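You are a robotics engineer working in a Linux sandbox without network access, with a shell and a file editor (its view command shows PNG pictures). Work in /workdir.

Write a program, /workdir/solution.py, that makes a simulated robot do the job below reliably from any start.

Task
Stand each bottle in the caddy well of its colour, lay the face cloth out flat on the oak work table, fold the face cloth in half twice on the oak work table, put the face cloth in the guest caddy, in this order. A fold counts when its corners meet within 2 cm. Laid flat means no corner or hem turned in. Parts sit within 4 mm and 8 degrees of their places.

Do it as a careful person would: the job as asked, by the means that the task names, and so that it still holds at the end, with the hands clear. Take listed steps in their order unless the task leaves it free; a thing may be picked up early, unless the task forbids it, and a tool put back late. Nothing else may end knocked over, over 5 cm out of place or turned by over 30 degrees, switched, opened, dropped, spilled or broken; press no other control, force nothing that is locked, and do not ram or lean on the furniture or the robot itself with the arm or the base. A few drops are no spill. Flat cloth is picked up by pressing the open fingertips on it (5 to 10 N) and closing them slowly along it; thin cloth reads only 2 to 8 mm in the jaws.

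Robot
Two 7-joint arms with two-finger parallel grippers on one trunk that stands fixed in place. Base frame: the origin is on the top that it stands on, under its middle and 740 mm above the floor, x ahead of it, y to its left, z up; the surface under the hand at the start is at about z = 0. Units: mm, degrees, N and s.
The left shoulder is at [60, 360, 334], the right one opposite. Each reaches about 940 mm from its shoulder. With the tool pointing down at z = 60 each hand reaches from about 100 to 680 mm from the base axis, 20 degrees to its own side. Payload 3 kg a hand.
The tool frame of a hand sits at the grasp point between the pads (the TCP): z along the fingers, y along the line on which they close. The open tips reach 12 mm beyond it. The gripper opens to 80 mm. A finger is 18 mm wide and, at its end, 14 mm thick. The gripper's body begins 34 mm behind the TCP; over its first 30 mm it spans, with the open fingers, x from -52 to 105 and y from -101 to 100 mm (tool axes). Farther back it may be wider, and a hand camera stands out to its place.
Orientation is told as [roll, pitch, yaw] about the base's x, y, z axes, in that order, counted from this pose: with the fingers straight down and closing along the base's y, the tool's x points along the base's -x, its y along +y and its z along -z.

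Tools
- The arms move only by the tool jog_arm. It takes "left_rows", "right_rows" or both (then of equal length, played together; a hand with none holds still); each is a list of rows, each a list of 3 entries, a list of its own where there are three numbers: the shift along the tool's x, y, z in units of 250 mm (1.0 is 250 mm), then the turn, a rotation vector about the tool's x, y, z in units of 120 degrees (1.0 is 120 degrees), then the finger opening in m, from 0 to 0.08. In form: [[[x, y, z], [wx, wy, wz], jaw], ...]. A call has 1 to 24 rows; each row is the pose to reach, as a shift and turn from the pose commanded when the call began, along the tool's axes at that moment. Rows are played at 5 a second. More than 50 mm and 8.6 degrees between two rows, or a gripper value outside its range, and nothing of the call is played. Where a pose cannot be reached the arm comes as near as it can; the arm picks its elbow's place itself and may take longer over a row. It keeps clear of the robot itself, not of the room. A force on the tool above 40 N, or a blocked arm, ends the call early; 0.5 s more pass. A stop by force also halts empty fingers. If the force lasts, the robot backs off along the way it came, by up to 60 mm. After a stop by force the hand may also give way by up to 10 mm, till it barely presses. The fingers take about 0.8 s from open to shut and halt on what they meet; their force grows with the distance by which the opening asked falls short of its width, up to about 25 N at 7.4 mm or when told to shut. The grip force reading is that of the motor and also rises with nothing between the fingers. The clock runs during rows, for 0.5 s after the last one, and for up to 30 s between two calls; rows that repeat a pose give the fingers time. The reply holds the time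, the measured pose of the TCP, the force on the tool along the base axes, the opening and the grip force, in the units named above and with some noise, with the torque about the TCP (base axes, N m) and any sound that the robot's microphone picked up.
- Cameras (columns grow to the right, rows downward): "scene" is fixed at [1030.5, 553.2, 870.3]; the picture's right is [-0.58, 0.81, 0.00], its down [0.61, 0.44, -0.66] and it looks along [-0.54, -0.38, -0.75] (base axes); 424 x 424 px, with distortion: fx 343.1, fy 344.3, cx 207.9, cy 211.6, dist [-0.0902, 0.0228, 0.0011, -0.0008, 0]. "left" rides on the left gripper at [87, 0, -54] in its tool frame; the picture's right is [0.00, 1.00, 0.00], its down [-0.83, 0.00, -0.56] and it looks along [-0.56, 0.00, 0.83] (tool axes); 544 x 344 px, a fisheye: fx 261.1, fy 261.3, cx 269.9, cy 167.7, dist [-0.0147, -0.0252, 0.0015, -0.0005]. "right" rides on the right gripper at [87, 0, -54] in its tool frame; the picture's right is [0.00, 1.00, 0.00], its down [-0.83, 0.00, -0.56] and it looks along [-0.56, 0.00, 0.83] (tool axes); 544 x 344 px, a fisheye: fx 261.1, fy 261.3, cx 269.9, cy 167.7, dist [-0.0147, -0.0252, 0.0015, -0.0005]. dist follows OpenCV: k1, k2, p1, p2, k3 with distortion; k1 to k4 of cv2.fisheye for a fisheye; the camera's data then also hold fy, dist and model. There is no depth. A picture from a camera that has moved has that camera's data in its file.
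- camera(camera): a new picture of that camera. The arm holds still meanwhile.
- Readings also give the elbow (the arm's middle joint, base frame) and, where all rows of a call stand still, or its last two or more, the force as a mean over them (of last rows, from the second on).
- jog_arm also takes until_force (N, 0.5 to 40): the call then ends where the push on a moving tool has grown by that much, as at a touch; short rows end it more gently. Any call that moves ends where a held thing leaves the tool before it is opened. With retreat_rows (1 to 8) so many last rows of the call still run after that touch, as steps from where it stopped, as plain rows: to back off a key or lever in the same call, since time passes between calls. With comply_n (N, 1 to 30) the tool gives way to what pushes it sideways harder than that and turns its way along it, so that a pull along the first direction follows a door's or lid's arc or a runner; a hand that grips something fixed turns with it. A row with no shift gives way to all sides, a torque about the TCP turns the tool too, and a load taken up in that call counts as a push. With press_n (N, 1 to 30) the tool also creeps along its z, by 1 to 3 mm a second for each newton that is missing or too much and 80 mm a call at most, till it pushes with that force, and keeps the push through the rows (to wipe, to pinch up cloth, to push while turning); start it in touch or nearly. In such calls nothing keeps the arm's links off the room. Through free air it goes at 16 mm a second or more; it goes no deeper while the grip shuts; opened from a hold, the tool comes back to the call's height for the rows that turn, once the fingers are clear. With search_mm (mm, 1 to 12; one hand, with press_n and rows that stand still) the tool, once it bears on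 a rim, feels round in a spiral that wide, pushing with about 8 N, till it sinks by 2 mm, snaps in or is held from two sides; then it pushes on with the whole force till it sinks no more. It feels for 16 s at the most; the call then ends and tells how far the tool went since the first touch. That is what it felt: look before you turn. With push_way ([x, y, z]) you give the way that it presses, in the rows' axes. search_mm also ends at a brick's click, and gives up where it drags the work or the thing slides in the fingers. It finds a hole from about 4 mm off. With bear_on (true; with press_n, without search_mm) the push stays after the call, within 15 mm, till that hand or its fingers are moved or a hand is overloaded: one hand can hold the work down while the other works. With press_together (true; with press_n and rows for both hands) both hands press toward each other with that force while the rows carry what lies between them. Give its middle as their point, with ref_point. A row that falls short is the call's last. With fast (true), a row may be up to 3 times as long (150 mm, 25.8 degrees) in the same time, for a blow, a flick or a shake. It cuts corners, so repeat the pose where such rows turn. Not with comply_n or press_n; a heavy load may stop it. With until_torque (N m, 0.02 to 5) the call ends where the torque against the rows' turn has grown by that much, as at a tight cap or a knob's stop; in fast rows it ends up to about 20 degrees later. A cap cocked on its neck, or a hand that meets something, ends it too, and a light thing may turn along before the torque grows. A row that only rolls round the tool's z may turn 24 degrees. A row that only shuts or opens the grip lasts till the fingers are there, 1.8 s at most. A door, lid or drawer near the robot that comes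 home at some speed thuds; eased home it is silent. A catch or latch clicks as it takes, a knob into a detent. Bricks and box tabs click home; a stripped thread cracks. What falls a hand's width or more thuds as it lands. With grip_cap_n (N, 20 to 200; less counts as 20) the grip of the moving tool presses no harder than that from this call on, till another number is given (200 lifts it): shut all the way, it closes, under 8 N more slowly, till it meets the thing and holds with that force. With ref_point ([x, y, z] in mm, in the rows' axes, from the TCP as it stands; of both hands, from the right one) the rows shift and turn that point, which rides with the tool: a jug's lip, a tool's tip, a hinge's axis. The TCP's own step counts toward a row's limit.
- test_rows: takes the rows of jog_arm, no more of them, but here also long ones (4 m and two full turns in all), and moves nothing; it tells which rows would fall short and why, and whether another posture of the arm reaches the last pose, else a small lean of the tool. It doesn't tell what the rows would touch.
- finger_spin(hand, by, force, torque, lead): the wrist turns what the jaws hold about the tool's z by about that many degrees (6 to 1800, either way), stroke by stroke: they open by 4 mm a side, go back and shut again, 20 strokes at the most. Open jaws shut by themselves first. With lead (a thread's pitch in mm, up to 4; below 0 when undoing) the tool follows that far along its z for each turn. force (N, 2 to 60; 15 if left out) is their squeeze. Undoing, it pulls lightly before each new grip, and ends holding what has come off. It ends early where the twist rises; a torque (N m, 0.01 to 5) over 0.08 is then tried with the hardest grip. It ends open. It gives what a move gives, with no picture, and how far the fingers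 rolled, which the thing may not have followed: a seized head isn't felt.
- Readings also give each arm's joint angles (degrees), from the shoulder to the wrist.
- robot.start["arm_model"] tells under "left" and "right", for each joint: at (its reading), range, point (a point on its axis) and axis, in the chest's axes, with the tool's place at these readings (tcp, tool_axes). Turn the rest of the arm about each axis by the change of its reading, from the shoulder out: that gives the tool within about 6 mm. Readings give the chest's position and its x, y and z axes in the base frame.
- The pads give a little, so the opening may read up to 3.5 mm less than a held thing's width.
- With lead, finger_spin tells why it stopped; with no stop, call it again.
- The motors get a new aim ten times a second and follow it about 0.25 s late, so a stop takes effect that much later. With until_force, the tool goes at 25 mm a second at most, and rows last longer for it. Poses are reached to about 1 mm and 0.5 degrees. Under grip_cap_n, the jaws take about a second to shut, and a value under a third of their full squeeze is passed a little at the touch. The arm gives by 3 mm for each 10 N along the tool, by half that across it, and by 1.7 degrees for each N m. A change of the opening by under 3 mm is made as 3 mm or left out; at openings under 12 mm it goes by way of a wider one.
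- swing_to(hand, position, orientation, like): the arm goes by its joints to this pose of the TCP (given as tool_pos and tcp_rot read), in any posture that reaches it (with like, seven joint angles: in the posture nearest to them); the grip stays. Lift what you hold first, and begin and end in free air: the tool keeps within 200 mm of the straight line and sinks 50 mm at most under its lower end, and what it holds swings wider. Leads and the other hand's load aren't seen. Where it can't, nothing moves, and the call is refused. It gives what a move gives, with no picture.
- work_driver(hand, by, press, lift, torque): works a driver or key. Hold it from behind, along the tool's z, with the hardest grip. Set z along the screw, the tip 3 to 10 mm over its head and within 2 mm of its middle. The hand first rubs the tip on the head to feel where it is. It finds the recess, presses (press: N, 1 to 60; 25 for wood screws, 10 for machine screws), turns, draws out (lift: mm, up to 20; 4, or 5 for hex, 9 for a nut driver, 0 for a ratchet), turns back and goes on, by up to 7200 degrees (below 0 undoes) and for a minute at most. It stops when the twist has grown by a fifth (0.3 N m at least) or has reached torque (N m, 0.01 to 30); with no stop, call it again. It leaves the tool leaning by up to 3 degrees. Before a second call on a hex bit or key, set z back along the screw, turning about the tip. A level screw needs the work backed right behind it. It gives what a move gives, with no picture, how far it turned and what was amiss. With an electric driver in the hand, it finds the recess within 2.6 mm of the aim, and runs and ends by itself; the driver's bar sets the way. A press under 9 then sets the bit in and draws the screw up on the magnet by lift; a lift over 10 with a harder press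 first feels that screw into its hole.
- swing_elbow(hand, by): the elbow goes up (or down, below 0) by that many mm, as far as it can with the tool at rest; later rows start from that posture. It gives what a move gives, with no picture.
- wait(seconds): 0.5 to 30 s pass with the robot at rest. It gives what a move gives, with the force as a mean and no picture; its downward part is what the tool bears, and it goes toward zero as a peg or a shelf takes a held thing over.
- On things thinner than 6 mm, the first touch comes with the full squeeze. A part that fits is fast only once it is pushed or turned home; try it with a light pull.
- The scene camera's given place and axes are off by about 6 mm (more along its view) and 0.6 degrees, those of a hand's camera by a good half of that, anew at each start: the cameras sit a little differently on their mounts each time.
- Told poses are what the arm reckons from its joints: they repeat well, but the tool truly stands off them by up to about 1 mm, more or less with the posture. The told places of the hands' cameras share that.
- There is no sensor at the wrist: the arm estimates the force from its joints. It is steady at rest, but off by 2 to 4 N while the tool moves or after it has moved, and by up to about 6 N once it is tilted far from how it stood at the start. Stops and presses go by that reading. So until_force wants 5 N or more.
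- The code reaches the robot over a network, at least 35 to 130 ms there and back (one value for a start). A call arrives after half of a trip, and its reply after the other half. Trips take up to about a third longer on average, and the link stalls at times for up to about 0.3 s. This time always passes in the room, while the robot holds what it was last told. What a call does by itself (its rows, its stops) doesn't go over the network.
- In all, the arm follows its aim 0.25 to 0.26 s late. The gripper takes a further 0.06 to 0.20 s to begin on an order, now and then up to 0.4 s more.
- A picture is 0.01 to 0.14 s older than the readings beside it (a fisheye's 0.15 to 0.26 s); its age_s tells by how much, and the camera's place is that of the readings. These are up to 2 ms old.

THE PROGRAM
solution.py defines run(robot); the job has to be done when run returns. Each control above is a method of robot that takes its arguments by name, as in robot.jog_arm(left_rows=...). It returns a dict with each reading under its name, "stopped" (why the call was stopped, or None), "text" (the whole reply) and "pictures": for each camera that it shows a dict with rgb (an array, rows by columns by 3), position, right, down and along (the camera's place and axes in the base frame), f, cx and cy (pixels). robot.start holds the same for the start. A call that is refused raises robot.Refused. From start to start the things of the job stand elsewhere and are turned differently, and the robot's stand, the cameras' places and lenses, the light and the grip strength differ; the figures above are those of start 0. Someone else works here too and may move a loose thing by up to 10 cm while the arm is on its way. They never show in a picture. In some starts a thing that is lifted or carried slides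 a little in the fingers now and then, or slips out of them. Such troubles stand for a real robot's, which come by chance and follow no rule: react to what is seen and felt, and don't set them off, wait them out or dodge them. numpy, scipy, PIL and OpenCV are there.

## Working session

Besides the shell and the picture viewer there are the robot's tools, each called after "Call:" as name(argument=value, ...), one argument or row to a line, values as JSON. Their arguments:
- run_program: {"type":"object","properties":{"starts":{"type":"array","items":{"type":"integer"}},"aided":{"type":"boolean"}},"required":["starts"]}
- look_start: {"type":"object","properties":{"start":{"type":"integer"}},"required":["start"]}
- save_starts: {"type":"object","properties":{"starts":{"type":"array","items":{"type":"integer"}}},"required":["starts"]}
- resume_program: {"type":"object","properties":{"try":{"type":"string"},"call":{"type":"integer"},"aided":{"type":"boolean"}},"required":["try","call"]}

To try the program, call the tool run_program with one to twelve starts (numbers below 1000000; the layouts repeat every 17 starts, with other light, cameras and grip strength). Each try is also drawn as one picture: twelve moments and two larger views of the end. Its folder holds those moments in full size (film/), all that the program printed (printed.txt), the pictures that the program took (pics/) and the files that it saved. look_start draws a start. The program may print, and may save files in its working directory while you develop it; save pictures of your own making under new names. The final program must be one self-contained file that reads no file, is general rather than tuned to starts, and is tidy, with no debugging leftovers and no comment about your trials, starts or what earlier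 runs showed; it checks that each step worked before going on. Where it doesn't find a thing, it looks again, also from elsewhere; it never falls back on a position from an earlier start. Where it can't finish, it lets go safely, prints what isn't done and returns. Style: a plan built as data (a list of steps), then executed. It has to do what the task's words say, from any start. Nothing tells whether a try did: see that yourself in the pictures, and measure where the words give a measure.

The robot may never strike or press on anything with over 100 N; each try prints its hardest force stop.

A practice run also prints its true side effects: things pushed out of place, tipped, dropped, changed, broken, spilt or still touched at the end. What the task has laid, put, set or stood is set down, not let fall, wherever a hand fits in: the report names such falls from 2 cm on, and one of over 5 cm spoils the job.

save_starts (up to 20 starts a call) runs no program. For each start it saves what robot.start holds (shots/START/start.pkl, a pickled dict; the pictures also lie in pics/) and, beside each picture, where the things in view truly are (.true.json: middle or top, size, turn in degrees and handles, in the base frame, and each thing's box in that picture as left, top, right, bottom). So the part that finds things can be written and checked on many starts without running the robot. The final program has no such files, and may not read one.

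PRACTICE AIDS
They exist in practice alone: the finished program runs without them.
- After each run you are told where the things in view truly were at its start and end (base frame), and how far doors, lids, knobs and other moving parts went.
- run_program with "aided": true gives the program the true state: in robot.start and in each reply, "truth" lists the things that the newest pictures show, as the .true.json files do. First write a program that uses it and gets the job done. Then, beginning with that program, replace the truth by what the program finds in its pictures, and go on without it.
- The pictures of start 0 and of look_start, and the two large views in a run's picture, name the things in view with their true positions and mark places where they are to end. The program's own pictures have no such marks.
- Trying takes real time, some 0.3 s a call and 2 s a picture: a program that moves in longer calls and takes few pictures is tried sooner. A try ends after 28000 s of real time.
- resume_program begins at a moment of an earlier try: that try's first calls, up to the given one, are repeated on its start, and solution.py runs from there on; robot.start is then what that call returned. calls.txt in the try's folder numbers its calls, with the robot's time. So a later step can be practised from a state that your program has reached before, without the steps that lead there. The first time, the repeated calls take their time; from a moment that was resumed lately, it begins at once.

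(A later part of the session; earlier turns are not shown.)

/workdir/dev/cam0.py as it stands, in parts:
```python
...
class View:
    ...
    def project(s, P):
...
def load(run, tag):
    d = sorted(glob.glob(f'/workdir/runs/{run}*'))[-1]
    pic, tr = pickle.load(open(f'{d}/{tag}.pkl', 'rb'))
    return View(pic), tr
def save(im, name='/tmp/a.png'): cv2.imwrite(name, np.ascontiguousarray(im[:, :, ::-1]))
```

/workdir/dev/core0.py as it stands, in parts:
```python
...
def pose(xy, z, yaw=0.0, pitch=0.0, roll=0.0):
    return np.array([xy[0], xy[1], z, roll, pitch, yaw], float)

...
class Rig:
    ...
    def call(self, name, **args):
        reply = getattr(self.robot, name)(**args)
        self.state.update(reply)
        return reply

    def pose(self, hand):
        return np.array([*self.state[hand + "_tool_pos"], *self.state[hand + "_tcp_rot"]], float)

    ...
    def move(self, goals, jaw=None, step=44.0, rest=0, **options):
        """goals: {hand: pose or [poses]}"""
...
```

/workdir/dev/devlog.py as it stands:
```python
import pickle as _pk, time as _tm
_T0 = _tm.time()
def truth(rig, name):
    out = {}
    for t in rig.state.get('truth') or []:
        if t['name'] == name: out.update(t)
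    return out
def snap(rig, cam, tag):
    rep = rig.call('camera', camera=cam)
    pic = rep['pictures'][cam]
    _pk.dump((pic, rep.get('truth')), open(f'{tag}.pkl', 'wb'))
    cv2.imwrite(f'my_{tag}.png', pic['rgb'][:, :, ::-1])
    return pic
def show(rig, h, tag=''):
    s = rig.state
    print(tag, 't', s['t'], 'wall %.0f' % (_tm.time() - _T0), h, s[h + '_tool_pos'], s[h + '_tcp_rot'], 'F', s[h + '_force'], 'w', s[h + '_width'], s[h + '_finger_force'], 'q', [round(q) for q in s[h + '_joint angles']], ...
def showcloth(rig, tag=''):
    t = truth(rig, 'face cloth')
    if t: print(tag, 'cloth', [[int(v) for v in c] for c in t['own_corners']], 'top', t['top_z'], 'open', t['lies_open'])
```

Call:
run_program(
  starts=[7,30,34,22,8,28,9,10],
  aided=true,
)

```text
start 7: the program ran to its end; ended at 21 s after 21 calls; force stops 0; side effects: none; picture: runs/007_start7/film.png
truly, at the start (base frame, mm): after sun bottle middle [313.0, 275.0, 44.0], turned -102.0 degrees; bath foam bottle middle [393.0, 155.0, 44.0], turned -93.0 degrees; hand wash bottle middle [385.0, 368.0, 39.0], turned 127.0 degrees; bath salts bottle middle [313.0, 155.0, 37.0], turned -75.0 degrees; shampoo bottle middle [353.0, 215.0, 44.0], turned -66.0 degrees; face cloth middle [338.0, -141.0, 12.0], its own corners [[389.0, -24.0, 3.0], [303.0, 26.0, 3.0], [252.0, -257.0, 10.0], [365.0, -306.0, 6.0]], 42% lying open; oak work table top [303.0, -100.0, 0.0], turned -90.0 degrees; guest caddy top [290.0, -425.0, 5.0], turned -90.0 degrees; toiletries tray middle [353.0, 215.0, 6.0], turned -90.0 degrees
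truly, at the end (base frame, mm): after sun bottle middle [313.0, 275.0, 44.0], turned -102.0 degrees; bath foam bottle middle [393.0, 155.0, 44.0], turned -93.0 degrees; hand wash bottle middle [385.0, 368.0, 39.0], turned 127.0 degrees; bath salts bottle middle [313.0, 155.0, 37.0], turned -75.0 degrees; shampoo bottle middle [353.0, 215.0, 44.0], turned -66.0 degrees; face cloth middle [338.0, -141.0, 12.0], its own corners [[389.0, -24.0, 3.0], [303.0, 26.0, 3.0], [252.0, -257.0, 10.0], [365.0, -306.0, 6.0]], 42% lying open; oak work table top [303.0, -100.0, 0.0], turned -90.0 degrees; guest caddy top [290.0, -425.0, 5.0], turned -90.0 degrees; toiletries tray middle [353.0, 215.0, 6.0], turned -90.0 degrees
wall 1798394627.6740592
wall 1798394686.903496

start 30: the program ran to its end; ended at 23 s after 21 calls; force stops 0; side effects: none; picture: runs/007_start30/film.png
truly, at the start (base frame, mm): after sun bottle middle [303.0, 277.0, 44.0], turned -84.0 degrees; bath foam bottle middle [415.0, 186.0, 44.0], turned -75.0 degrees; hand wash bottle middle [357.0, 299.0, 44.0], turned 132.0 degrees; bath salts bottle middle [339.0, 162.0, 37.0], turned -57.0 degrees; shampoo bottle middle [359.0, 232.0, 44.0], turned -48.0 degrees; face cloth middle [356.0, -128.0, 12.0], its own corners [[411.0, -14.0, 3.0], [327.0, 40.0, 3.0], [266.0, -241.0, 10.0], [384.0, -296.0, 3.0]], 43% lying open; oak work table top [303.0, -100.0, 0.0], turned -90.0 degrees; guest caddy top [290.0, -425.0, 5.0], turned -90.0 degrees; toiletries tray middle [359.0, 232.0, 6.0], turned -72.0 degrees
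truly, at the end (base frame, mm): after sun bottle middle [303.0, 277.0, 44.0], turned -84.0 degrees; bath foam bottle middle [415.0, 186.0, 44.0], turned -75.0 degrees; hand wash bottle middle [357.0, 299.0, 44.0], turned 132.0 degrees; bath salts bottle middle [339.0, 162.0, 37.0], turned -57.0 degrees; shampoo bottle middle [359.0, 232.0, 44.0], turned -48.0 degrees; face cloth middle [356.0, -128.0, 12.0], its own corners [[411.0, -14.0, 3.0], [327.0, 40.0, 3.0], [266.0, -241.0, 10.0], [384.0, -296.0, 3.0]], 43% lying open; oak work table top [303.0, -100.0, 0.0], turned -90.0 degrees; guest caddy top [290.0, -425.0, 5.0], turned -90.0 degrees; toiletries tray middle [359.0, 232.0, 6.0], turned -72.0 degrees
wall 1798394626.0382333
wall 1798394690.0311084

start 34: the program ran to its end; ended at 19 s after 19 calls; force stops 0; side effects: none; picture: runs/007_start34/film.png
truly, at the start (base frame, mm): after sun bottle middle [363.0, 375.0, 44.0], turned -102.0 degrees; bath foam bottle middle [443.0, 255.0, 44.0], turned -93.0 degrees; hand wash bottle middle [504.0, 411.0, 39.0], turned 60.0 degrees; bath salts bottle middle [363.0, 255.0, 37.0], turned -75.0 degrees; shampoo bottle middle [403.0, 315.0, 44.0], turned -66.0 degrees; face cloth middle [416.0, -17.0, 12.0], its own corners [[471.0, 97.0, 3.0], [387.0, 151.0, 3.0], [327.0, -131.0, 10.0], [445.0, -185.0, 3.0]], 43% lying open; oak work table top [353.0, 0.0, 0.0], turned -90.0 degrees; guest caddy top [340.0, -325.0, 5.0], turned -90.0 degrees; toiletries tray middle [403.0, 315.0, 6.0], turned -90.0 degrees
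truly, at the end (base frame, mm): after sun bottle middle [363.0, 375.0, 44.0], turned -102.0 degrees; bath foam bottle middle [443.0, 255.0, 44.0], turned -93.0 degrees; hand wash bottle middle [504.0, 411.0, 39.0], turned 60.0 degrees; bath salts bottle middle [363.0, 255.0, 37.0], turned -75.0 degrees; shampoo bottle middle [403.0, 315.0, 44.0], turned -66.0 degrees; face cloth middle [416.0, -17.0, 12.0], its own corners [[471.0, 97.0, 3.0], [387.0, 151.0, 3.0], [327.0, -131.0, 10.0], [445.0, -185.0, 3.0]], 43% lying open; oak work table top [353.0, 0.0, 0.0], turned -90.0 degrees; toiletries tray middle [403.0, 315.0, 6.0], turned -90.0 degrees
wall 1798394573.4090607
wall 1798394625.587935

start 22: the program ran to its end; ended at 20 s after 21 calls; force stops 0; side effects: none; picture: runs/007_start22/film.png
truly, at the start (base frame, mm): after sun bottle middle [370.0, 324.0, 44.0], turned -102.0 degrees; bath foam bottle middle [451.0, 205.0, 44.0], turned -93.0 degrees; hand wash bottle middle [440.0, 419.0, 39.0], turned 127.0 degrees; bath salts bottle middle [371.0, 204.0, 37.0], turned -75.0 degrees; shampoo bottle middle [411.0, 265.0, 44.0], turned -66.0 degrees; face cloth middle [344.0, -18.0, 12.0], its own corners [[411.0, 89.0, 3.0], [333.0, 152.0, 3.0], [242.0, -121.0, 10.0], [354.0, -189.0, 3.0]], 43% lying open; oak work table top [353.0, -50.0, 0.0], turned -90.0 degrees; guest caddy top [341.0, -375.0, 5.0], turned -90.0 degrees; toiletries tray middle [411.0, 265.0, 6.0], turned -90.0 degrees; yellow t-shirt middle [641.0, -421.0, 32.0], its own corners (two of the hem, then the upper outer ends) [[562.0, -425.0, 1.0], [634.0, -417.0, 1.0], [690.0, -519.0, 1.0], [586.0, -344.0, 1.0]], the middle of its top edge [725.0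, -443.0, 5.0], 20% lying open
truly, at the end (base frame, mm): after sun bottle middle [370.0, 324.0, 44.0], turned -102.0 degrees; bath foam bottle middle [451.0, 205.0, 44.0], turned -93.0 degrees; hand wash bottle middle [440.0, 419.0, 39.0], turned 127.0 degrees; bath salts bottle middle [371.0, 204.0, 37.0], turned -75.0 degrees; shampoo bottle middle [411.0, 265.0, 44.0], turned -66.0 degrees; face cloth middle [344.0, -18.0, 12.0], its own corners [[411.0, 89.0, 3.0], [333.0, 152.0, 3.0], [242.0, -121.0, 10.0], [354.0, -189.0, 3.0]], 43% lying open; oak work table top [353.0, -50.0, 0.0], turned -90.0 degrees; guest caddy top [341.0, -375.0, 5.0], turned -90.0 degrees; toiletries tray middle [411.0, 265.0, 6.0], turned -90.0 degrees
wall 1798394573.5798142
wall 1798394630.0243874

start 8: the program ran to its end; ended at 21 s after 21 calls; force stops 0; side effects: none; picture: runs/007_start8/film.png
truly, at the start (base frame, mm): after sun bottle middle [381.0, 283.0, 44.0], turned -106.0 degrees; bath foam bottle middle [452.0, 158.0, 44.0], turned -97.0 degrees; hand wash bottle middle [438.0, 283.0, 44.0], turned 102.0 degrees; bath salts bottle middle [373.0, 164.0, 37.0], turned -79.0 degrees; shampoo bottle middle [417.0, 221.0, 44.0], turned -70.0 degrees; face cloth middle [378.0, -87.0, 12.0], its own corners [[429.0, 29.0, 3.0], [344.0, 80.0, 4.0], [292.0, -203.0, 10.0], [412.0, -254.0, 3.0]], 43% lying open; oak work table top [353.0, -100.0, 0.0], turned -90.0 degrees; guest caddy top [340.0, -425.0, 5.0], turned -90.0 degrees; toiletries tray middle [417.0, 221.0, 6.0], turned -94.0 degrees
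truly, at the end (base frame, mm): after sun bottle middle [381.0, 283.0, 44.0], turned -106.0 degrees; bath foam bottle middle [452.0, 158.0, 44.0], turned -97.0 degrees; hand wash bottle middle [438.0, 283.0, 44.0], turned 102.0 degrees; bath salts bottle middle [373.0, 164.0, 37.0], turned -79.0 degrees; shampoo bottle middle [417.0, 221.0, 44.0], turned -70.0 degrees; face cloth middle [378.0, -87.0, 12.0], its own corners [[429.0, 29.0, 3.0], [344.0, 80.0, 4.0], [292.0, -203.0, 10.0], [412.0, -254.0, 3.0]], 43% lying open; oak work table top [353.0, -100.0, 0.0], turned -90.0 degrees; guest caddy top [340.0, -425.0, 5.0], turned -90.0 degrees; toiletries tray middle [417.0, 221.0, 6.0], turned -94.0 degrees
wall 1798394573.127249
wall 1798394631.0404794

start 28: the program ran to its end; ended at 23 s after 21 calls; force stops 0; side effects: none; picture: runs/007_start28/film.png
truly, at the start (base frame, mm): after sun bottle middle [313.0, 375.0, 44.0], turned -102.0 degrees; bath foam bottle middle [393.0, 255.0, 44.0], turned -93.0 degrees; hand wash bottle middle [382.0, 469.0, 39.0], turned 18.0 degrees; bath salts bottle middle [313.0, 255.0, 37.0], turned -75.0 degrees; shampoo bottle middle [353.0, 315.0, 44.0], turned -66.0 degrees; face cloth middle [311.0, -40.0, 12.0], its own corners [[367.0, 74.0, 3.0], [284.0, 128.0, 3.0], [222.0, -153.0, 10.0], [330.0, -206.0, 8.0]], 42% lying open; oak work table top [303.0, 0.0, 0.0], turned -90.0 degrees; guest caddy top [291.0, -325.0, 5.0], turned -90.0 degrees; toiletries tray middle [353.0, 315.0, 6.0], turned -90.0 degrees
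truly, at the end (base frame, mm): after sun bottle middle [313.0, 375.0, 44.0], turned -102.0 degrees; bath foam bottle middle [393.0, 255.0, 44.0], turned -93.0 degrees; hand wash bottle middle [382.0, 469.0, 39.0], turned 18.0 degrees; bath salts bottle middle [313.0, 255.0, 37.0], turned -75.0 degrees; shampoo bottle middle [353.0, 315.0, 44.0], turned -66.0 degrees; face cloth middle [311.0, -40.0, 12.0], its own corners [[367.0, 74.0, 3.0], [284.0, 128.0, 3.0], [222.0, -153.0, 10.0], [330.0, -206.0, 8.0]], 42% lying open; oak work table top [303.0, 0.0, 0.0], turned -90.0 degrees; guest caddy top [291.0, -325.0, 5.0], turned -90.0 degrees; toiletries tray middle [353.0, 315.0, 6.0], turned -90.0 degrees
wall 1798394573.4823039
wall 1798394636.4674058

start 9: the program ran to its end; ended at 21 s after 21 calls; force stops 0; side effects: none; picture: runs/007_start9/film.png
truly, at the start (base frame, mm): after sun bottle middle [313.0, 275.0, 44.0], turned -102.0 degrees; bath foam bottle middle [393.0, 155.0, 44.0], turned -93.0 degrees; hand wash bottle middle [454.0, 292.0, 39.0], turned 46.0 degrees; bath salts bottle middle [313.0, 155.0, 37.0], turned -75.0 degrees; shampoo bottle middle [353.0, 215.0, 44.0], turned -66.0 degrees; face cloth middle [322.0, -113.0, 12.0], its own corners [[381.0, -1.0, 3.0], [299.0, 56.0, 4.0], [228.0, -224.0, 10.0], [345.0, -283.0, 3.0]], 43% lying open; oak work table top [303.0, -100.0, 0.0], turned -90.0 degrees; guest caddy top [291.0, -425.0, 5.0], turned -90.0 degrees; toiletries tray middle [353.0, 215.0, 6.0], turned -90.0 degrees; yellow t-shirt middle [591.0, -471.0, 32.0], its own corners (two of the hem, then the upper outer ends) [[512.0, -475.0, 1.0], [584.0, -467.0, 1.0], [640.0, -569.0, 1.0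], [536.0, -394.0, 1.0]], the middle of its top edge [675.0, -493.0, 5.0], 20% lying open; guest caddy middle [328.0, -425.0, 14.0], turned -90.0 degrees
truly, at the end (base frame, mm): after sun bottle middle [313.0, 275.0, 44.0], turned -102.0 degrees; bath foam bottle middle [393.0, 155.0, 44.0], turned -93.0 degrees; hand wash bottle middle [454.0, 292.0, 39.0], turned 46.0 degrees; bath salts bottle middle [313.0, 155.0, 37.0], turned -75.0 degrees; shampoo bottle middle [353.0, 215.0, 44.0], turned -66.0 degrees; face cloth middle [322.0, -113.0, 12.0], its own corners [[381.0, -1.0, 3.0], [299.0, 56.0, 4.0], [228.0, -224.0, 10.0], [345.0, -283.0, 3.0]], 43% lying open; oak work table top [303.0, -100.0, 0.0], turned -90.0 degrees; guest caddy top [291.0, -425.0, 5.0], turned -90.0 degrees; toiletries tray middle [353.0, 215.0, 6.0], turned -90.0 degrees
wall 1798394573.4981842
wall 1798394628.7365391

start 10: the program ran to its end; ended at 21 s after 21 calls; force stops 0; side effects: none; picture: runs/007_start10/film.png
truly, at the start (base frame, mm): after sun bottle middle [320.0, 273.0, 44.0], turned -98.0 degrees; bath foam bottle middle [408.0, 158.0, 44.0], turned -89.0 degrees; hand wash bottle middle [403.0, 367.0, 39.0], turned -107.0 degrees; bath salts bottle middle [328.0, 153.0, 37.0], turned -71.0 degrees; shampoo bottle middle [364.0, 215.0, 44.0], turned -62.0 degrees; face cloth middle [323.0, -108.0, 12.0], its own corners [[375.0, 8.0, 3.0], [290.0, 60.0, 3.0], [236.0, -223.0, 10.0], [356.0, -275.0, 3.0]], 43% lying open; oak work table top [303.0, -100.0, 0.0], turned -90.0 degrees; guest caddy top [290.0, -425.0, 5.0], turned -90.0 degrees; toiletries tray middle [364.0, 215.0, 6.0], turned -86.0 degrees
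truly, at the end (base frame, mm): after sun bottle middle [320.0, 273.0, 44.0], turned -98.0 degrees; bath foam bottle middle [408.0, 158.0, 44.0], turned -89.0 degrees; hand wash bottle middle [403.0, 367.0, 39.0], turned -107.0 degrees; bath salts bottle middle [328.0, 153.0, 37.0], turned -71.0 degrees; shampoo bottle middle [364.0, 215.0, 44.0], turned -62.0 degrees; face cloth middle [323.0, -108.0, 12.0], its own corners [[375.0, 8.0, 3.0], [290.0, 60.0, 3.0], [236.0, -223.0, 10.0], [356.0, -275.0, 3.0]], 43% lying open; oak work table top [303.0, -100.0, 0.0], turned -90.0 degrees; guest caddy top [290.0, -425.0, 5.0], turned -90.0 degrees; toiletries tray middle [364.0, 215.0, 6.0], turned -86.0 degrees
wall 1798394572.2432575
wall 1798394627.8213427
```

```bash
cd /workdir; ls runs; python3 -c "
from PIL import Image, ImageDraw
import glob,os
ds=[d for d in sorted(glob.glob('runs/00[67]*')) if os.path.exists(d+'/my_sr.png')]
W=Image.new('RGB',(340*5,215*7))
for i,d in enumerate([d for d in ds if d.split('start')[1] in ('2','7','23','30','34','22','28')]):
    for j,t in enumerate(['sr','sl','lorange','c2','rorange']):
        im=Image.open(f'{d}/my_{t}.png').resize((340,215),Image.LANCZOS); ImageDraw.Draw(im).text((2,2),d[9:]+t)
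        W.paste(im,(j*340,i*215))
W.save('/tmp/a.png')"
```

```text
002_start1
003_start5
004_start7
006_start2
006_start23
006_start30
006_start7
007_start10
007_start22
007_start28
007_start30
007_start34
007_start7
007_start8
007_start9Traceback (most recent call last):
  File "<string>", line 8, in <module>
    im=Image.open(f'{d}/my_{t}.png').resize((340,215),Image.LANCZOS); ImageDraw.Draw(im).text((2,2),d[9:]+t)
       ~~~~~~~~~~^^^^^^^^^^^^^^^^^^^
    fp = builtins.open(filename, "rb")
FileNotFoundError: [Errno 2] No such file or directory: 'runs/007_start34/my_rorange.png'
```

View /tmp/a.png

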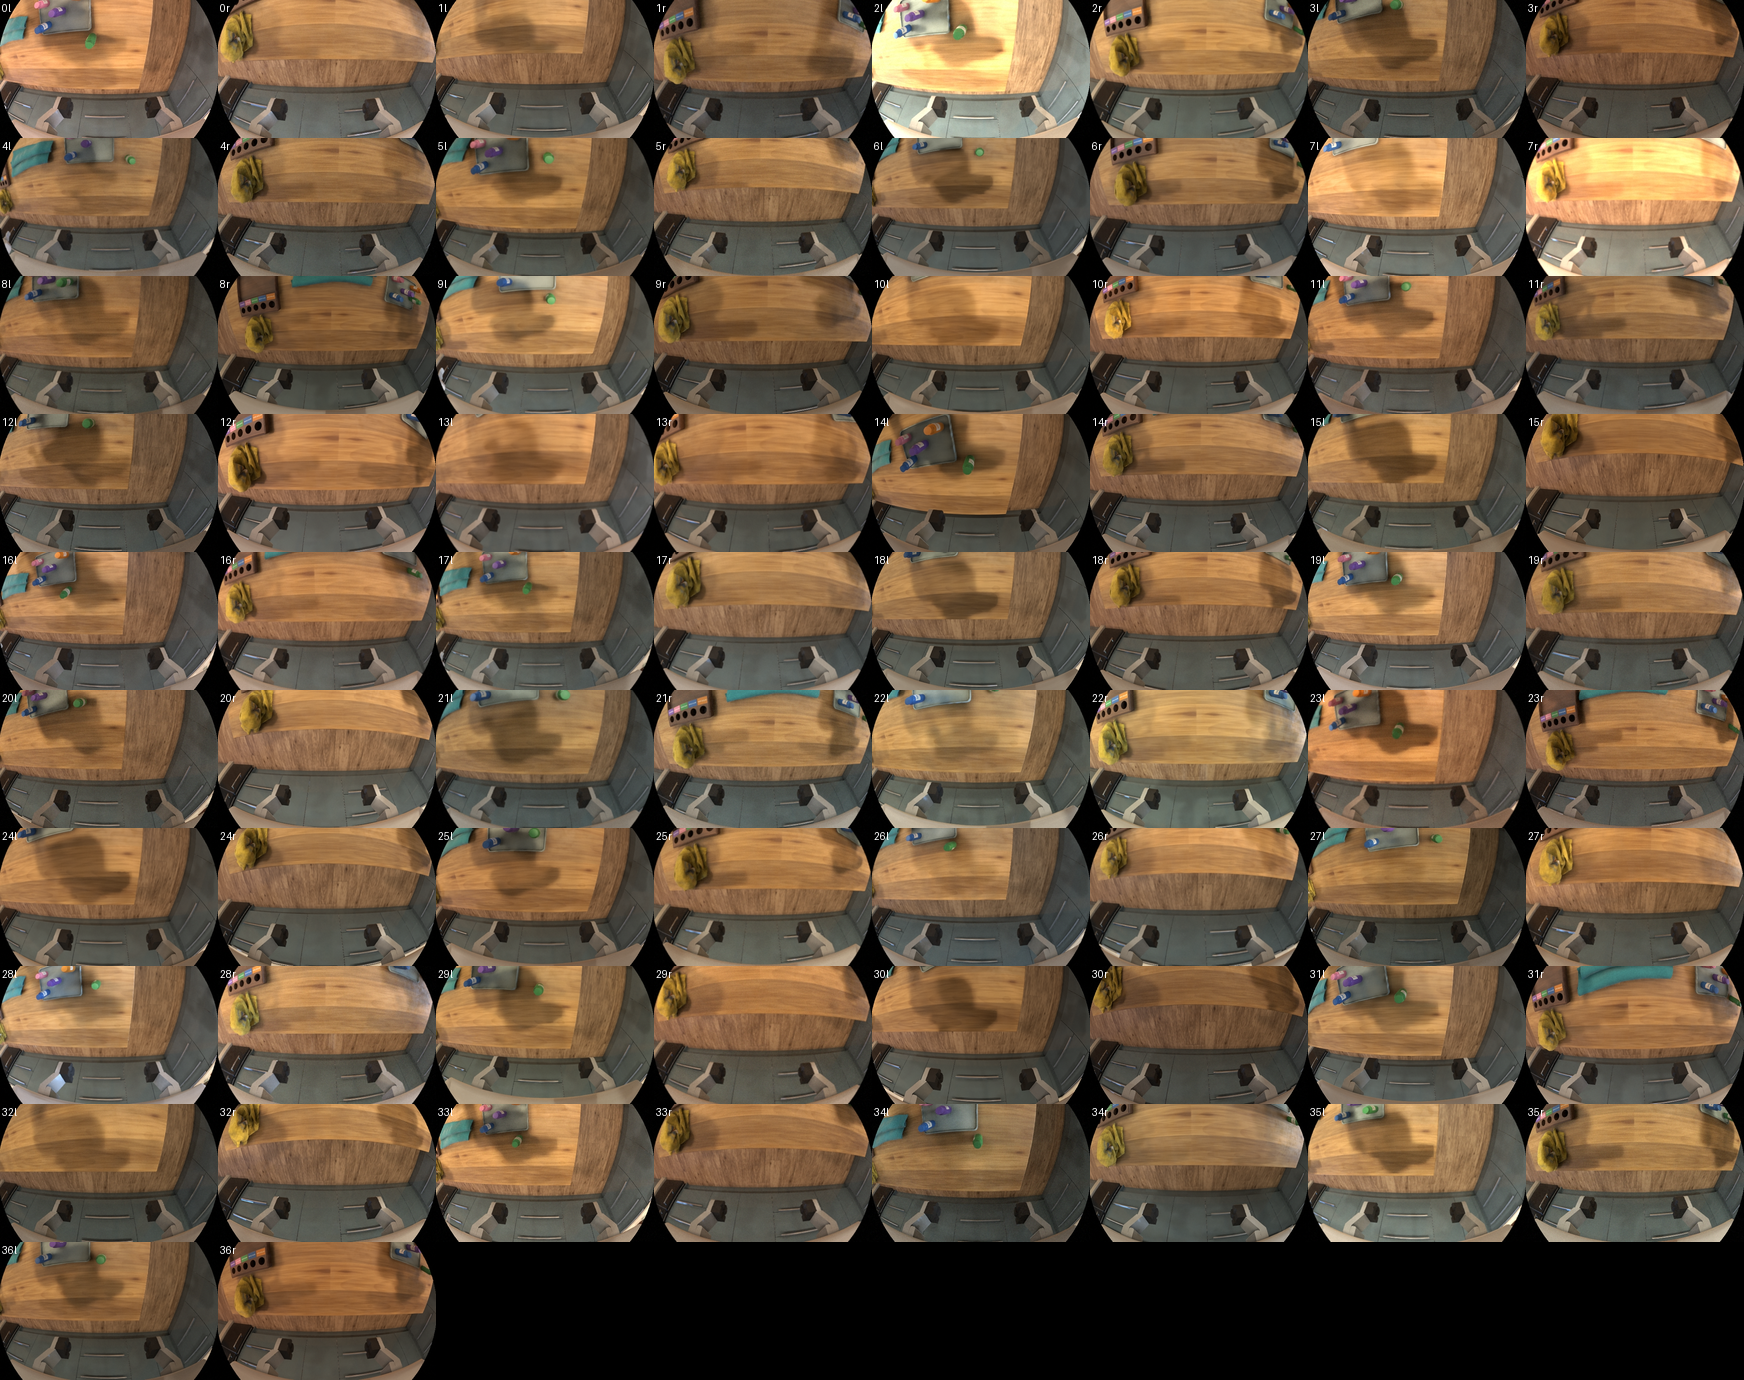

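```bash
cd /workdir; python3 -c "
from PIL import Image, ImageDraw
import glob,os
ds=[d for d in sorted(glob.glob('runs/00[67]*')) if os.path.exists(d+'/my_sr.png')]
W=Image.new('RGB',(340*5,215*5))
for i,d in enumerate([d for d in ds if d.split('start')[1] in ('2','7','23','30','22')]):
    for j,t in enumerate(['sr','sl','lorange','c2','rorange']):
        im=Image.open(f'{d}/my_{t}.png').resize((340,215),Image.LANCZOS); ImageDraw.Draw(im).text((2,2),d[9:]+t)
        W.paste(im,(j*340,i*215))
W.save('/tmp/a.png')"
```

```text
(no output)
```

View /tmp/a.png

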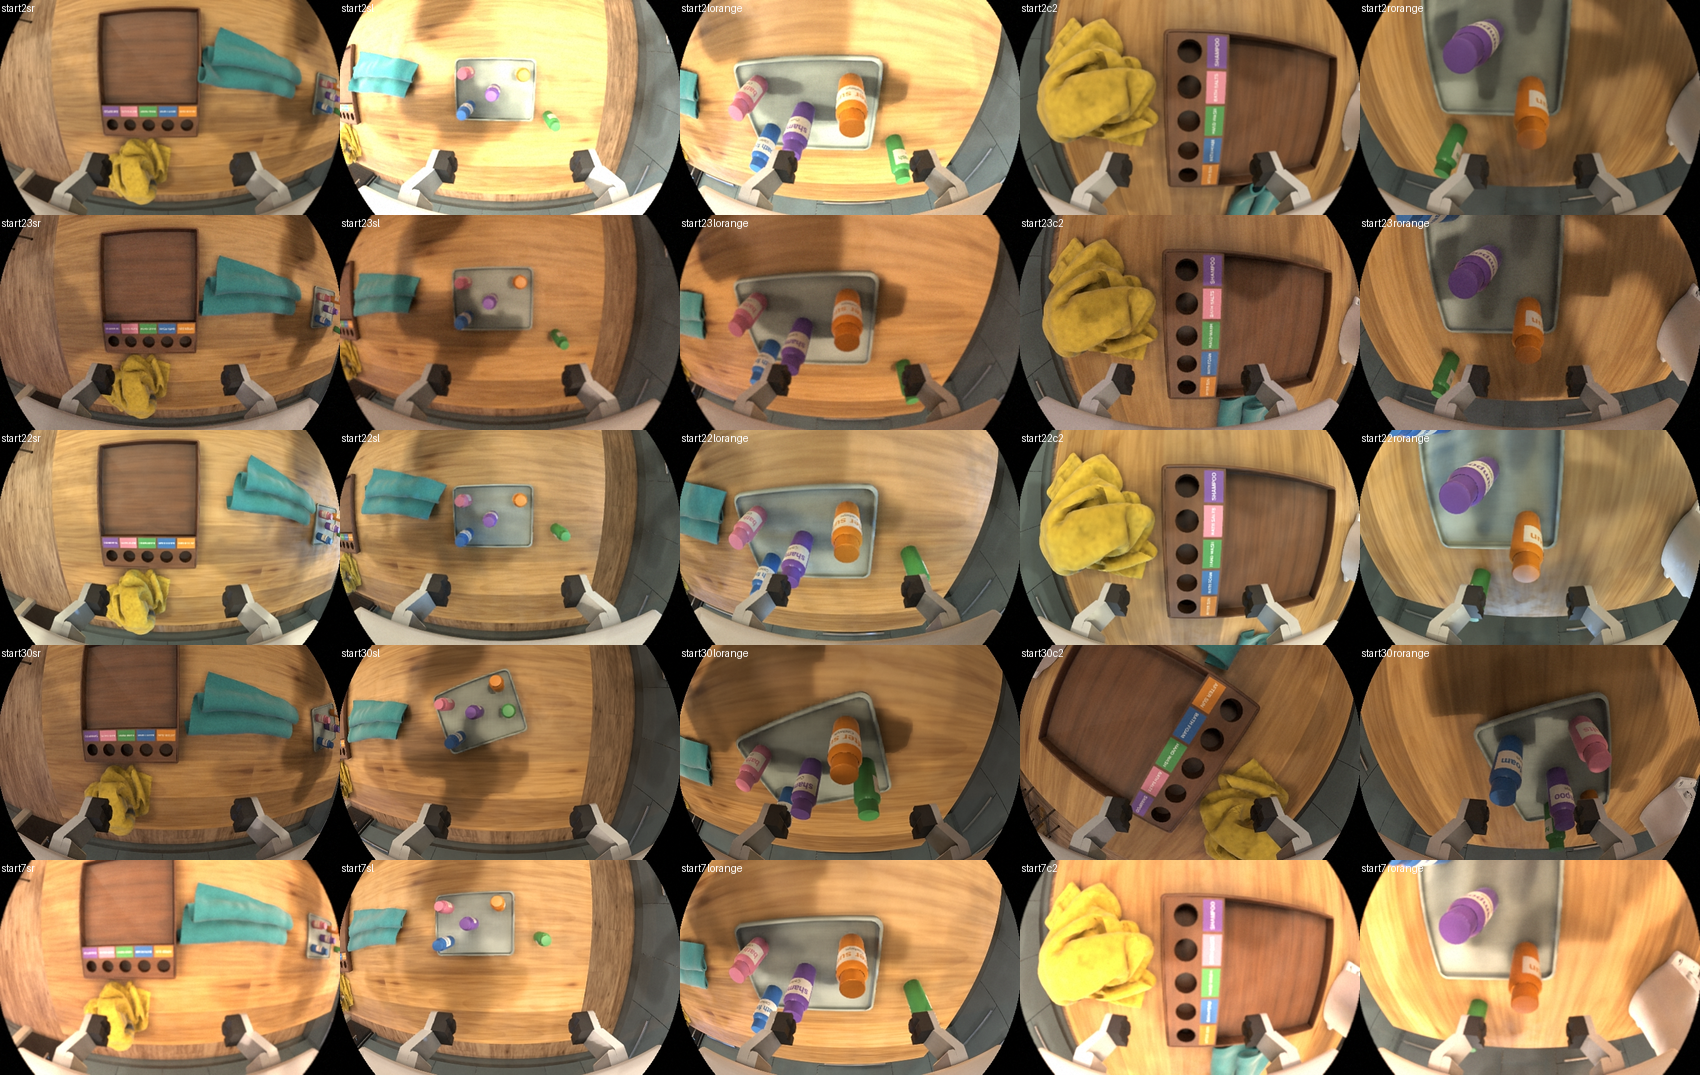

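```bash
cd /workdir/dev; cat ../runs/007_start30/calls.txt | tr '\n' ';'; python3 -c "
from cam0 import *
import os
np.set_printoptions(precision=2,suppress=True,linewidth=200)
for t in ['sr','c0','c1','c2','c3','rblue','rpink','rpurple','rorange']:
    v,_=load('007_start30',t); print(t,v.C,v.R[2])
N=dict(orange='after sun', blue='bath foam', green='hand wash', pink='bath salts', purple='shampoo')
def hsv(c):
    h=cv2.cvtColor(np.float32(c)[None,None]/255,cv2.COLOR_RGB2HSV)[0,0]; return '%3d/%.2f/%.2f'%tuple(h)
def med(v,P):
    uv=v.project(P).round().astype(int).reshape(-1,2); ok=(uv[:,0]>=0)&(uv[:,0]<544)&(uv[:,1]>=0)&(uv[:,1]<344); uv=uv[ok]
    return np.median(v.rgb[uv[:,1],uv[:,0]],0)
g=np.stack(np.meshgrid(np.linspace(-1,1,7),np.linspace(-1,1,7),[0]),-1).reshape(-1,3)
for d in sorted(glob.glob('/workdir/runs/00[67]*')):
    if not os.path.exists(d+'/sl.pkl'): continue
    run=os.path.basename(d)
    def ld(t):
        pic,tr=pickle.load(open(d+'/'+t+'.pkl','rb')); return View(pic),{x['name']:x for x in tr}
    v,T=ld('sl')
    out=[]
    for c,n in N.items():
        b=T[n+' bottle']; out.append(c[:2]+' '+hsv(med(v,np.array(b['centre'][:2]+[b['foot_top_z'][1]])+g*5)))
    tr=np.array(T['toiletries tray']['centre'])
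    print(run[4:],'L',*out,'wood',hsv(med(v,[tr[0]+180,tr[1],0]+g*60)),'tray',hsv(med(v,tr+g*60)),'cloth',hsv(med(v,T['face cloth']['centre']+g*25)))
    v,T=ld('sr'); pic,tr=pickle.load(open(d+'/sr.pkl','rb')); cad=np.array([x for x in tr if x['name']=='guest caddy' and 'top' in x][0]['top'])
    out=[c+' '+hsv(med(v,cad+[122,y,20]+g*[10,17,0])) for c,y in [('or',88),('bl',44),('gr',0),('pi',-44),('pu',-88)]]
    print(run[4:],'R',*out,'wood',hsv(med(v,cad+[0,-170,-5]+g*40)),'cady',hsv(med(v,cad+g*60)),'cloth',hsv(med(v,T['face cloth']['centre']+g*25)))
"
```

```text
1 2.5 s jog_arm;2 2.6 s camera;3 2.7 s camera;4 4.3 s jog_arm;5 4.3 s camera;6 4.4 s camera;7 7.2 s jog_arm;8 7.3 s camera;9 7.4 s camera;10 8.7 s jog_arm;11 8.8 s camera;12 13.3 s jog_arm;13 13.5 s camera;14 19.7 s jog_arm;15 19.8 s camera;16 21.3 s jog_arm;17 21.4 s camera;18 22.2 s jog_arm;19 22.2 s camera;20 23.0 s jog_arm;21 23.1 s camera;sr [ 356.6 -330.6  380. ] [ 0.24  0.   -0.97]
c0 [ 369.5 -425.9  199.5] [ 0.4   0.   -0.92]
c1 [ 424.8 -353.5  229. ] [ 0.04 -0.24 -0.97]
c2 [ 402.7 -365.   230.3] [ 0.13 -0.2  -0.97]
c3 [ 445.9 -468.3  158.4] [-0.01  0.56 -0.83]
rblue [416.   88.1 166.7] [ 0.    0.56 -0.83]
rpink [392.2  84.1 167.1] [-0.    0.56 -0.83]
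rpurple [392.2  84.  167.2] [ 0.    0.56 -0.83]
rorange [392.2  84.  167.2] [ 0.    0.56 -0.83]
start2 L or  59/0.37/1.00 bl 212/0.53/1.00 gr 114/0.34/1.00 pi 350/0.29/1.00 pu 300/0.25/1.00 wood  55/0.41/1.00 tray  47/0.13/0.88 cloth 177/0.35/0.99
start2 R or  30/0.74/0.94 bl 213/0.48/0.65 gr 105/0.45/0.65 pi 356/0.38/0.89 pu 284/0.36/0.58 wood  32/0.51/0.80 cady  24/0.50/0.55 cloth 169/0.46/0.51
start23 L or  26/0.62/0.94 bl 215/0.46/0.38 gr  94/0.48/0.57 pi   0/0.51/0.62 pu 305/0.34/0.60 wood  27/0.65/0.74 tray  29/0.27/0.55 cloth 159/0.29/0.48
start23 R or  28/0.75/0.84 bl 227/0.37/0.57 gr  99/0.44/0.53 pi 356/0.40/0.69 pu 284/0.40/0.42 wood  29/0.54/0.65 cady  21/0.52/0.46 cloth 170/0.43/0.45
start10 L or  27/0.71/0.98 bl 211/0.55/0.47 gr 106/0.40/0.74 pi 357/0.43/0.88 pu 287/0.38/0.51 wood  29/0.65/0.62 tray  41/0.20/0.56 cloth 164/0.34/0.54
start10 R or  27/0.74/0.98 bl 216/0.44/0.63 gr 102/0.45/0.60 pi 358/0.41/0.92 pu 295/0.35/0.55 wood  27/0.56/0.69 cady  22/0.54/0.51 cloth 167/0.41/0.48
start22 L or  31/0.60/0.98 bl 214/0.58/0.61 gr 125/0.38/0.71 pi 350/0.38/0.75 pu 273/0.39/0.68 wood  34/0.53/0.76 tray 110/0.04/0.57 cloth 173/0.42/0.53
start22 R or  32/0.67/0.99 bl 215/0.47/0.75 gr 111/0.43/0.73 pi 355/0.34/0.98 pu 278/0.36/0.67 wood  34/0.50/0.87 cady  26/0.47/0.59 cloth 172/0.45/0.62
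start28 L or  29/0.56/0.96 bl 215/0.56/0.79 gr 141/0.39/0.74 pi 342/0.33/0.96 pu 267/0.37/0.80 wood  32/0.48/0.73 tray 120/0.01/0.64 cloth 186/0.41/0.54
start28 R or  29/0.66/0.93 bl 220/0.46/0.71 gr 110/0.39/0.66 pi 349/0.35/0.94 pu 279/0.39/0.69 wood  31/0.53/0.79 cady  21/0.48/0.52 cloth 182/0.45/0.52
start30 L or  27/0.72/0.93 bl 213/0.52/0.36 gr 102/0.41/0.65 pi 358/0.43/0.89 pu 291/0.35/0.52 wood  29/0.62/0.44 tray  47/0.22/0.53 cloth 164/0.33/0.59
start30 R or  27/0.76/0.79 bl 214/0.50/0.52 gr 108/0.45/0.53 pi 355/0.40/0.82 pu 295/0.34/0.47 wood  28/0.54/0.61 cady  21/0.52/0.44 cloth 171/0.46/0.41
start34 L or  27/0.61/0.79 bl 214/0.64/0.60 gr 123/0.43/0.53 pi 347/0.36/0.80 pu 270/0.39/0.61 wood  33/0.53/0.64 tray  80/0.05/0.46 cloth 182/0.47/0.45
start34 R or  28/0.68/0.71 bl 221/0.42/0.55 gr 116/0.41/0.51 pi 352/0.38/0.78 pu 278/0.37/0.53 wood  29/0.52/0.61 cady  24/0.46/0.40 cloth 183/0.47/0.45
start7 L or  34/0.60/1.00 bl 213/0.55/0.69 gr 106/0.36/0.89 pi 355/0.38/1.00 pu 288/0.38/0.67 wood  29/0.62/0.74 tray  44/0.16/0.67 cloth 169/0.32/0.69
start7 R or  40/0.64/0.98 bl 221/0.34/0.87 gr  96/0.44/0.89 pi 358/0.16/1.00 pu 312/0.33/0.88 wood  33/0.52/1.00 cady  21/0.54/0.81 cloth 165/0.38/0.73
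start8 L or  27/0.73/0.98 bl 213/0.54/0.39 gr 111/0.47/0.52 pi 358/0.44/0.82 pu 285/0.39/0.47 wood  27/0.61/0.58 tray  42/0.18/0.38 cloth 162/0.34/0.49
start8 R or  27/0.76/0.79 bl 215/0.48/0.53 gr 105/0.44/0.46 pi 356/0.41/0.73 pu 286/0.36/0.46 wood  28/0.53/0.60 cady  24/0.51/0.44 cloth 171/0.46/0.40
start9 L or  32/0.59/1.00 bl 214/0.57/0.55 gr 118/0.45/0.54 pi 354/0.38/0.97 pu 284/0.38/0.66 wood  31/0.55/0.53 tray  44/0.17/0.65 cloth 166/0.35/0.60
start9 R or  29/0.71/0.69 bl 224/0.35/0.48 gr  97/0.46/0.48 pi   0/0.36/0.69 pu 307/0.34/0.40 wood  29/0.59/0.55 cady  23/0.57/0.40 cloth 168/0.45/0.37
```

```bash
cd /workdir/dev; cat > e4.py <<'EOF'
def run(robot):
    r = Rig(robot)
    def mv(g, **k):
        ok = r.move(g, **k); s = r.state
        print(ok, s['right_tool_pos'], s['right_tcp_rot'], [round(q) for q in s['right_joint angles']], [l for l in s['text'].split('\n') if not l.startswith(('left_', 'right_', 't:', 'chest', 'left j', 'right j'))])
    mv({'left': pose((420, 300), 300, 0, 20), 'right': pose((420, -330), 300, 0, 20)})
    w = np.array([445, -425])
    mv({'right': pose(w, 130, 0, 10), 'left': pose((357, 299), 125, 0)})
    mv({'right': pose(w + [-10, 10], 150, -80, 20), 'left': pose((303, 277), 125, 0)})
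    mv({'right': pose(w + [0, -10], 150, 90, 20), 'left': pose((400, 560), 330, 0)})
    mv({'right': pose(w + [0, 44], 105, 90, 0)})
    mv({'right': pose((415, 186), 112, 90, 0)})
    mv({'right': pose((339, 162), 112, 90, 0)})
    print(r.state['left_tool_pos'], r.state['left_joint angles'], r.state['left_elbow'])
    rep = r.call('swing_to', hand='left', position=[400, 560, 330], orientation=[0, 0, 0], like=[-30, -15, 0, 140, 0, 55, -30])
    print(rep['text'])
EOF
cat core0.py devlog.py e4.py > ../solution.py
python3 -c "
from cam0 import *
rows=[]
for run in ['006_start2','006_start23','007_start22','007_start7','007_start28']:
    row=[]
    for t in ['sl','lorange','rorange']:
        v,_=load(run,t); a=cv2.GaussianBlur(v.rgb.astype(np.float32),(0,0),.8)+8
        k=np.log(a[...,0]/a[...,2]); k=k-np.median(k[60:220,120:420])
        row.append(np.clip(k*160+110,0,255).astype(np.uint8)[:280,70:474])
    rows.append(np.hstack(row))
cv2.imwrite('/tmp/a.png',np.vstack(rows))
"
```

```text
(no output)
```

Call:
run_program(
  starts=[30],
  aided=true,
)

```text
start 30: the program ran to its end; ended at 23 s after 8 calls; force stops 0; side effects: none; picture: runs/008_start30/film.png
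truly, at the start (base frame, mm): after sun bottle middle [303.0, 277.0, 44.0], turned -84.0 degrees; bath foam bottle middle [415.0, 186.0, 44.0], turned -75.0 degrees; hand wash bottle middle [357.0, 299.0, 44.0], turned 132.0 degrees; bath salts bottle middle [339.0, 162.0, 37.0], turned -57.0 degrees; shampoo bottle middle [359.0, 232.0, 44.0], turned -48.0 degrees; face cloth middle [356.0, -128.0, 12.0], its own corners [[411.0, -14.0, 3.0], [327.0, 40.0, 3.0], [266.0, -241.0, 10.0], [384.0, -296.0, 3.0]], 43% lying open; oak work table top [303.0, -100.0, 0.0], turned -90.0 degrees; guest caddy top [290.0, -425.0, 5.0], turned -90.0 degrees; toiletries tray middle [359.0, 232.0, 6.0], turned -72.0 degrees
truly, at the end (base frame, mm): after sun bottle middle [303.0, 277.0, 44.0], turned -84.0 degrees; bath foam bottle middle [415.0, 186.0, 44.0], turned -75.0 degrees; hand wash bottle middle [357.0, 299.0, 44.0], turned 132.0 degrees; bath salts bottle middle [339.0, 162.0, 37.0], turned -57.0 degrees; shampoo bottle middle [359.0, 232.0, 44.0], turned -48.0 degrees; face cloth middle [356.0, -128.0, 12.0], its own corners [[411.0, -14.0, 3.0], [327.0, 40.0, 3.0], [266.0, -241.0, 10.0], [384.0, -296.0, 3.0]], 43% lying open; oak work table top [303.0, -100.0, 0.0], turned -90.0 degrees; guest caddy top [290.0, -425.0, 5.0], turned -90.0 degrees; toiletries tray middle [359.0, 232.0, 6.0], turned -72.0 degrees
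True [418.9, -330.0, 300.3] [0.0, 19.8, -0.1] [6, -18, -2, 141, 1, 78, 4] []
True [445.0, -424.1, 130.0] [0.2, 10.5, 0.4] [0, 1, -9, 151, -2, 39, -8] []
True [435.9, -415.8, 150.0] [0.2, 19.8, -80.2] [-2, -4, -11, 154, 27, 42, 45] ["left hand out of reach, approached as far as the arm can: row 11 (row 11: the arm would meet the robot's body; short by 4.0 mm and 0.0 degrees)"]
True [436.9, -417.7, 150.0] [0.4, 19.8, -57.8] [-2, -2, -11, 150, 19, 48, 30] ["left hand out of reach, approached as far as the arm can: row 3 (row 3: the arm would meet the robot's body; short by 6.0 mm and 0.0 degrees)"]
True [445.0, -381.3, 104.2] [0.3, 0.0, 90.1] [2, 2, -5, 159, 0, 20, -94] []
True [417.4, 175.0, 110.9] [0.0, 0.3, 89.7] [11, 49, 52, 103, -47, 53, -6] ['right hand out of reach, approached as far as the arm can: row 13 (row 13: the arm would meet the other arm; short by 11.0 mm and 0.0 degrees)']
True [394.0, 171.6, 111.1] [-0.1, 0.2, 89.7] [11, 46, 52, 107, -47, 52, -3] ['right hand out of reach, approached as far as the arm can: row 1 (row 1: the arm would meet the other arm; short by 16.0 mm and 0.0 degrees)']
[317.5, 310.7, 148.5] [-44.6, -78.1, 80.7, 173.3, 79.2, 79.3, -37.9] [-101.0, 86.9, 412.1]
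t: 23.3
left_tool_pos: [399.5, 560.1, 330.0]
left_tcp_rot: [0.0, 0.0, 0.0]
left_force: [0.3, -0.4, -1.3]
left_ft_torque: [-0.01, 0.0, 0.11]
left_width: 80.1
left_finger_force: 0.1
left_joint angles: [-29.9, -26.8, -0.6, 146.1, -0.3, 60.7, -30.3]
left_elbow: [-0.1, 326.1, 652.9]
right_tool_pos: [394.1, 171.5, 111.0]
right_tcp_rot: [-0.1, 0.2, 89.7]
right_force: [1.1, -1.8, 0.1]
right_ft_torque: [0.19, 0.11, 0.01]
right_width: 80.1
right_finger_force: 0.1
right_joint angles: [10.8, 46.5, 52.2, 106.8, -47.4, 51.5, -3.2]
right_elbow: [306.8, -246.0, 515.1]
chest position: [0.0, 0.0, 333.9]
chest axes: [[1.0, 0.0001, 0.0], [-0.0001, 1.0, 0.0], [0.0, 0.0, 1.0]]
```

```bash
cd /workdir; head -8 runs/008*/printed.txt
```

```text
True [418.9, -330.0, 300.3] [0.0, 19.8, -0.1] [6, -18, -2, 141, 1, 78, 4] []
True [445.0, -424.1, 130.0] [0.2, 10.5, 0.4] [0, 1, -9, 151, -2, 39, -8] []
True [435.9, -415.8, 150.0] [0.2, 19.8, -80.2] [-2, -4, -11, 154, 27, 42, 45] ["left hand out of reach, approached as far as the arm can: row 11 (row 11: the arm would meet the robot's body; short by 4.0 mm and 0.0 degrees)"]
True [436.9, -417.7, 150.0] [0.4, 19.8, -57.8] [-2, -2, -11, 150, 19, 48, 30] ["left hand out of reach, approached as far as the arm can: row 3 (row 3: the arm would meet the robot's body; short by 6.0 mm and 0.0 degrees)"]
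True [445.0, -381.3, 104.2] [0.3, 0.0, 90.1] [2, 2, -5, 159, 0, 20, -94] []
True [417.4, 175.0, 110.9] [0.0, 0.3, 89.7] [11, 49, 52, 103, -47, 53, -6] ['right hand out of reach, approached as far as the arm can: row 13 (row 13: the arm would meet the other arm; short by 11.0 mm and 0.0 degrees)']
True [394.0, 171.6, 111.1] [-0.1, 0.2, 89.7] [11, 46, 52, 107, -47, 52, -3] ['right hand out of reach, approached as far as the arm can: row 1 (row 1: the arm would meet the other arm; short by 16.0 mm and 0.0 degrees)']
[317.5, 310.7, 148.5] [-44.6, -78.1, 80.7, 173.3, 79.2, 79.3, -37.9] [-101.0, 86.9, 412.1]
```

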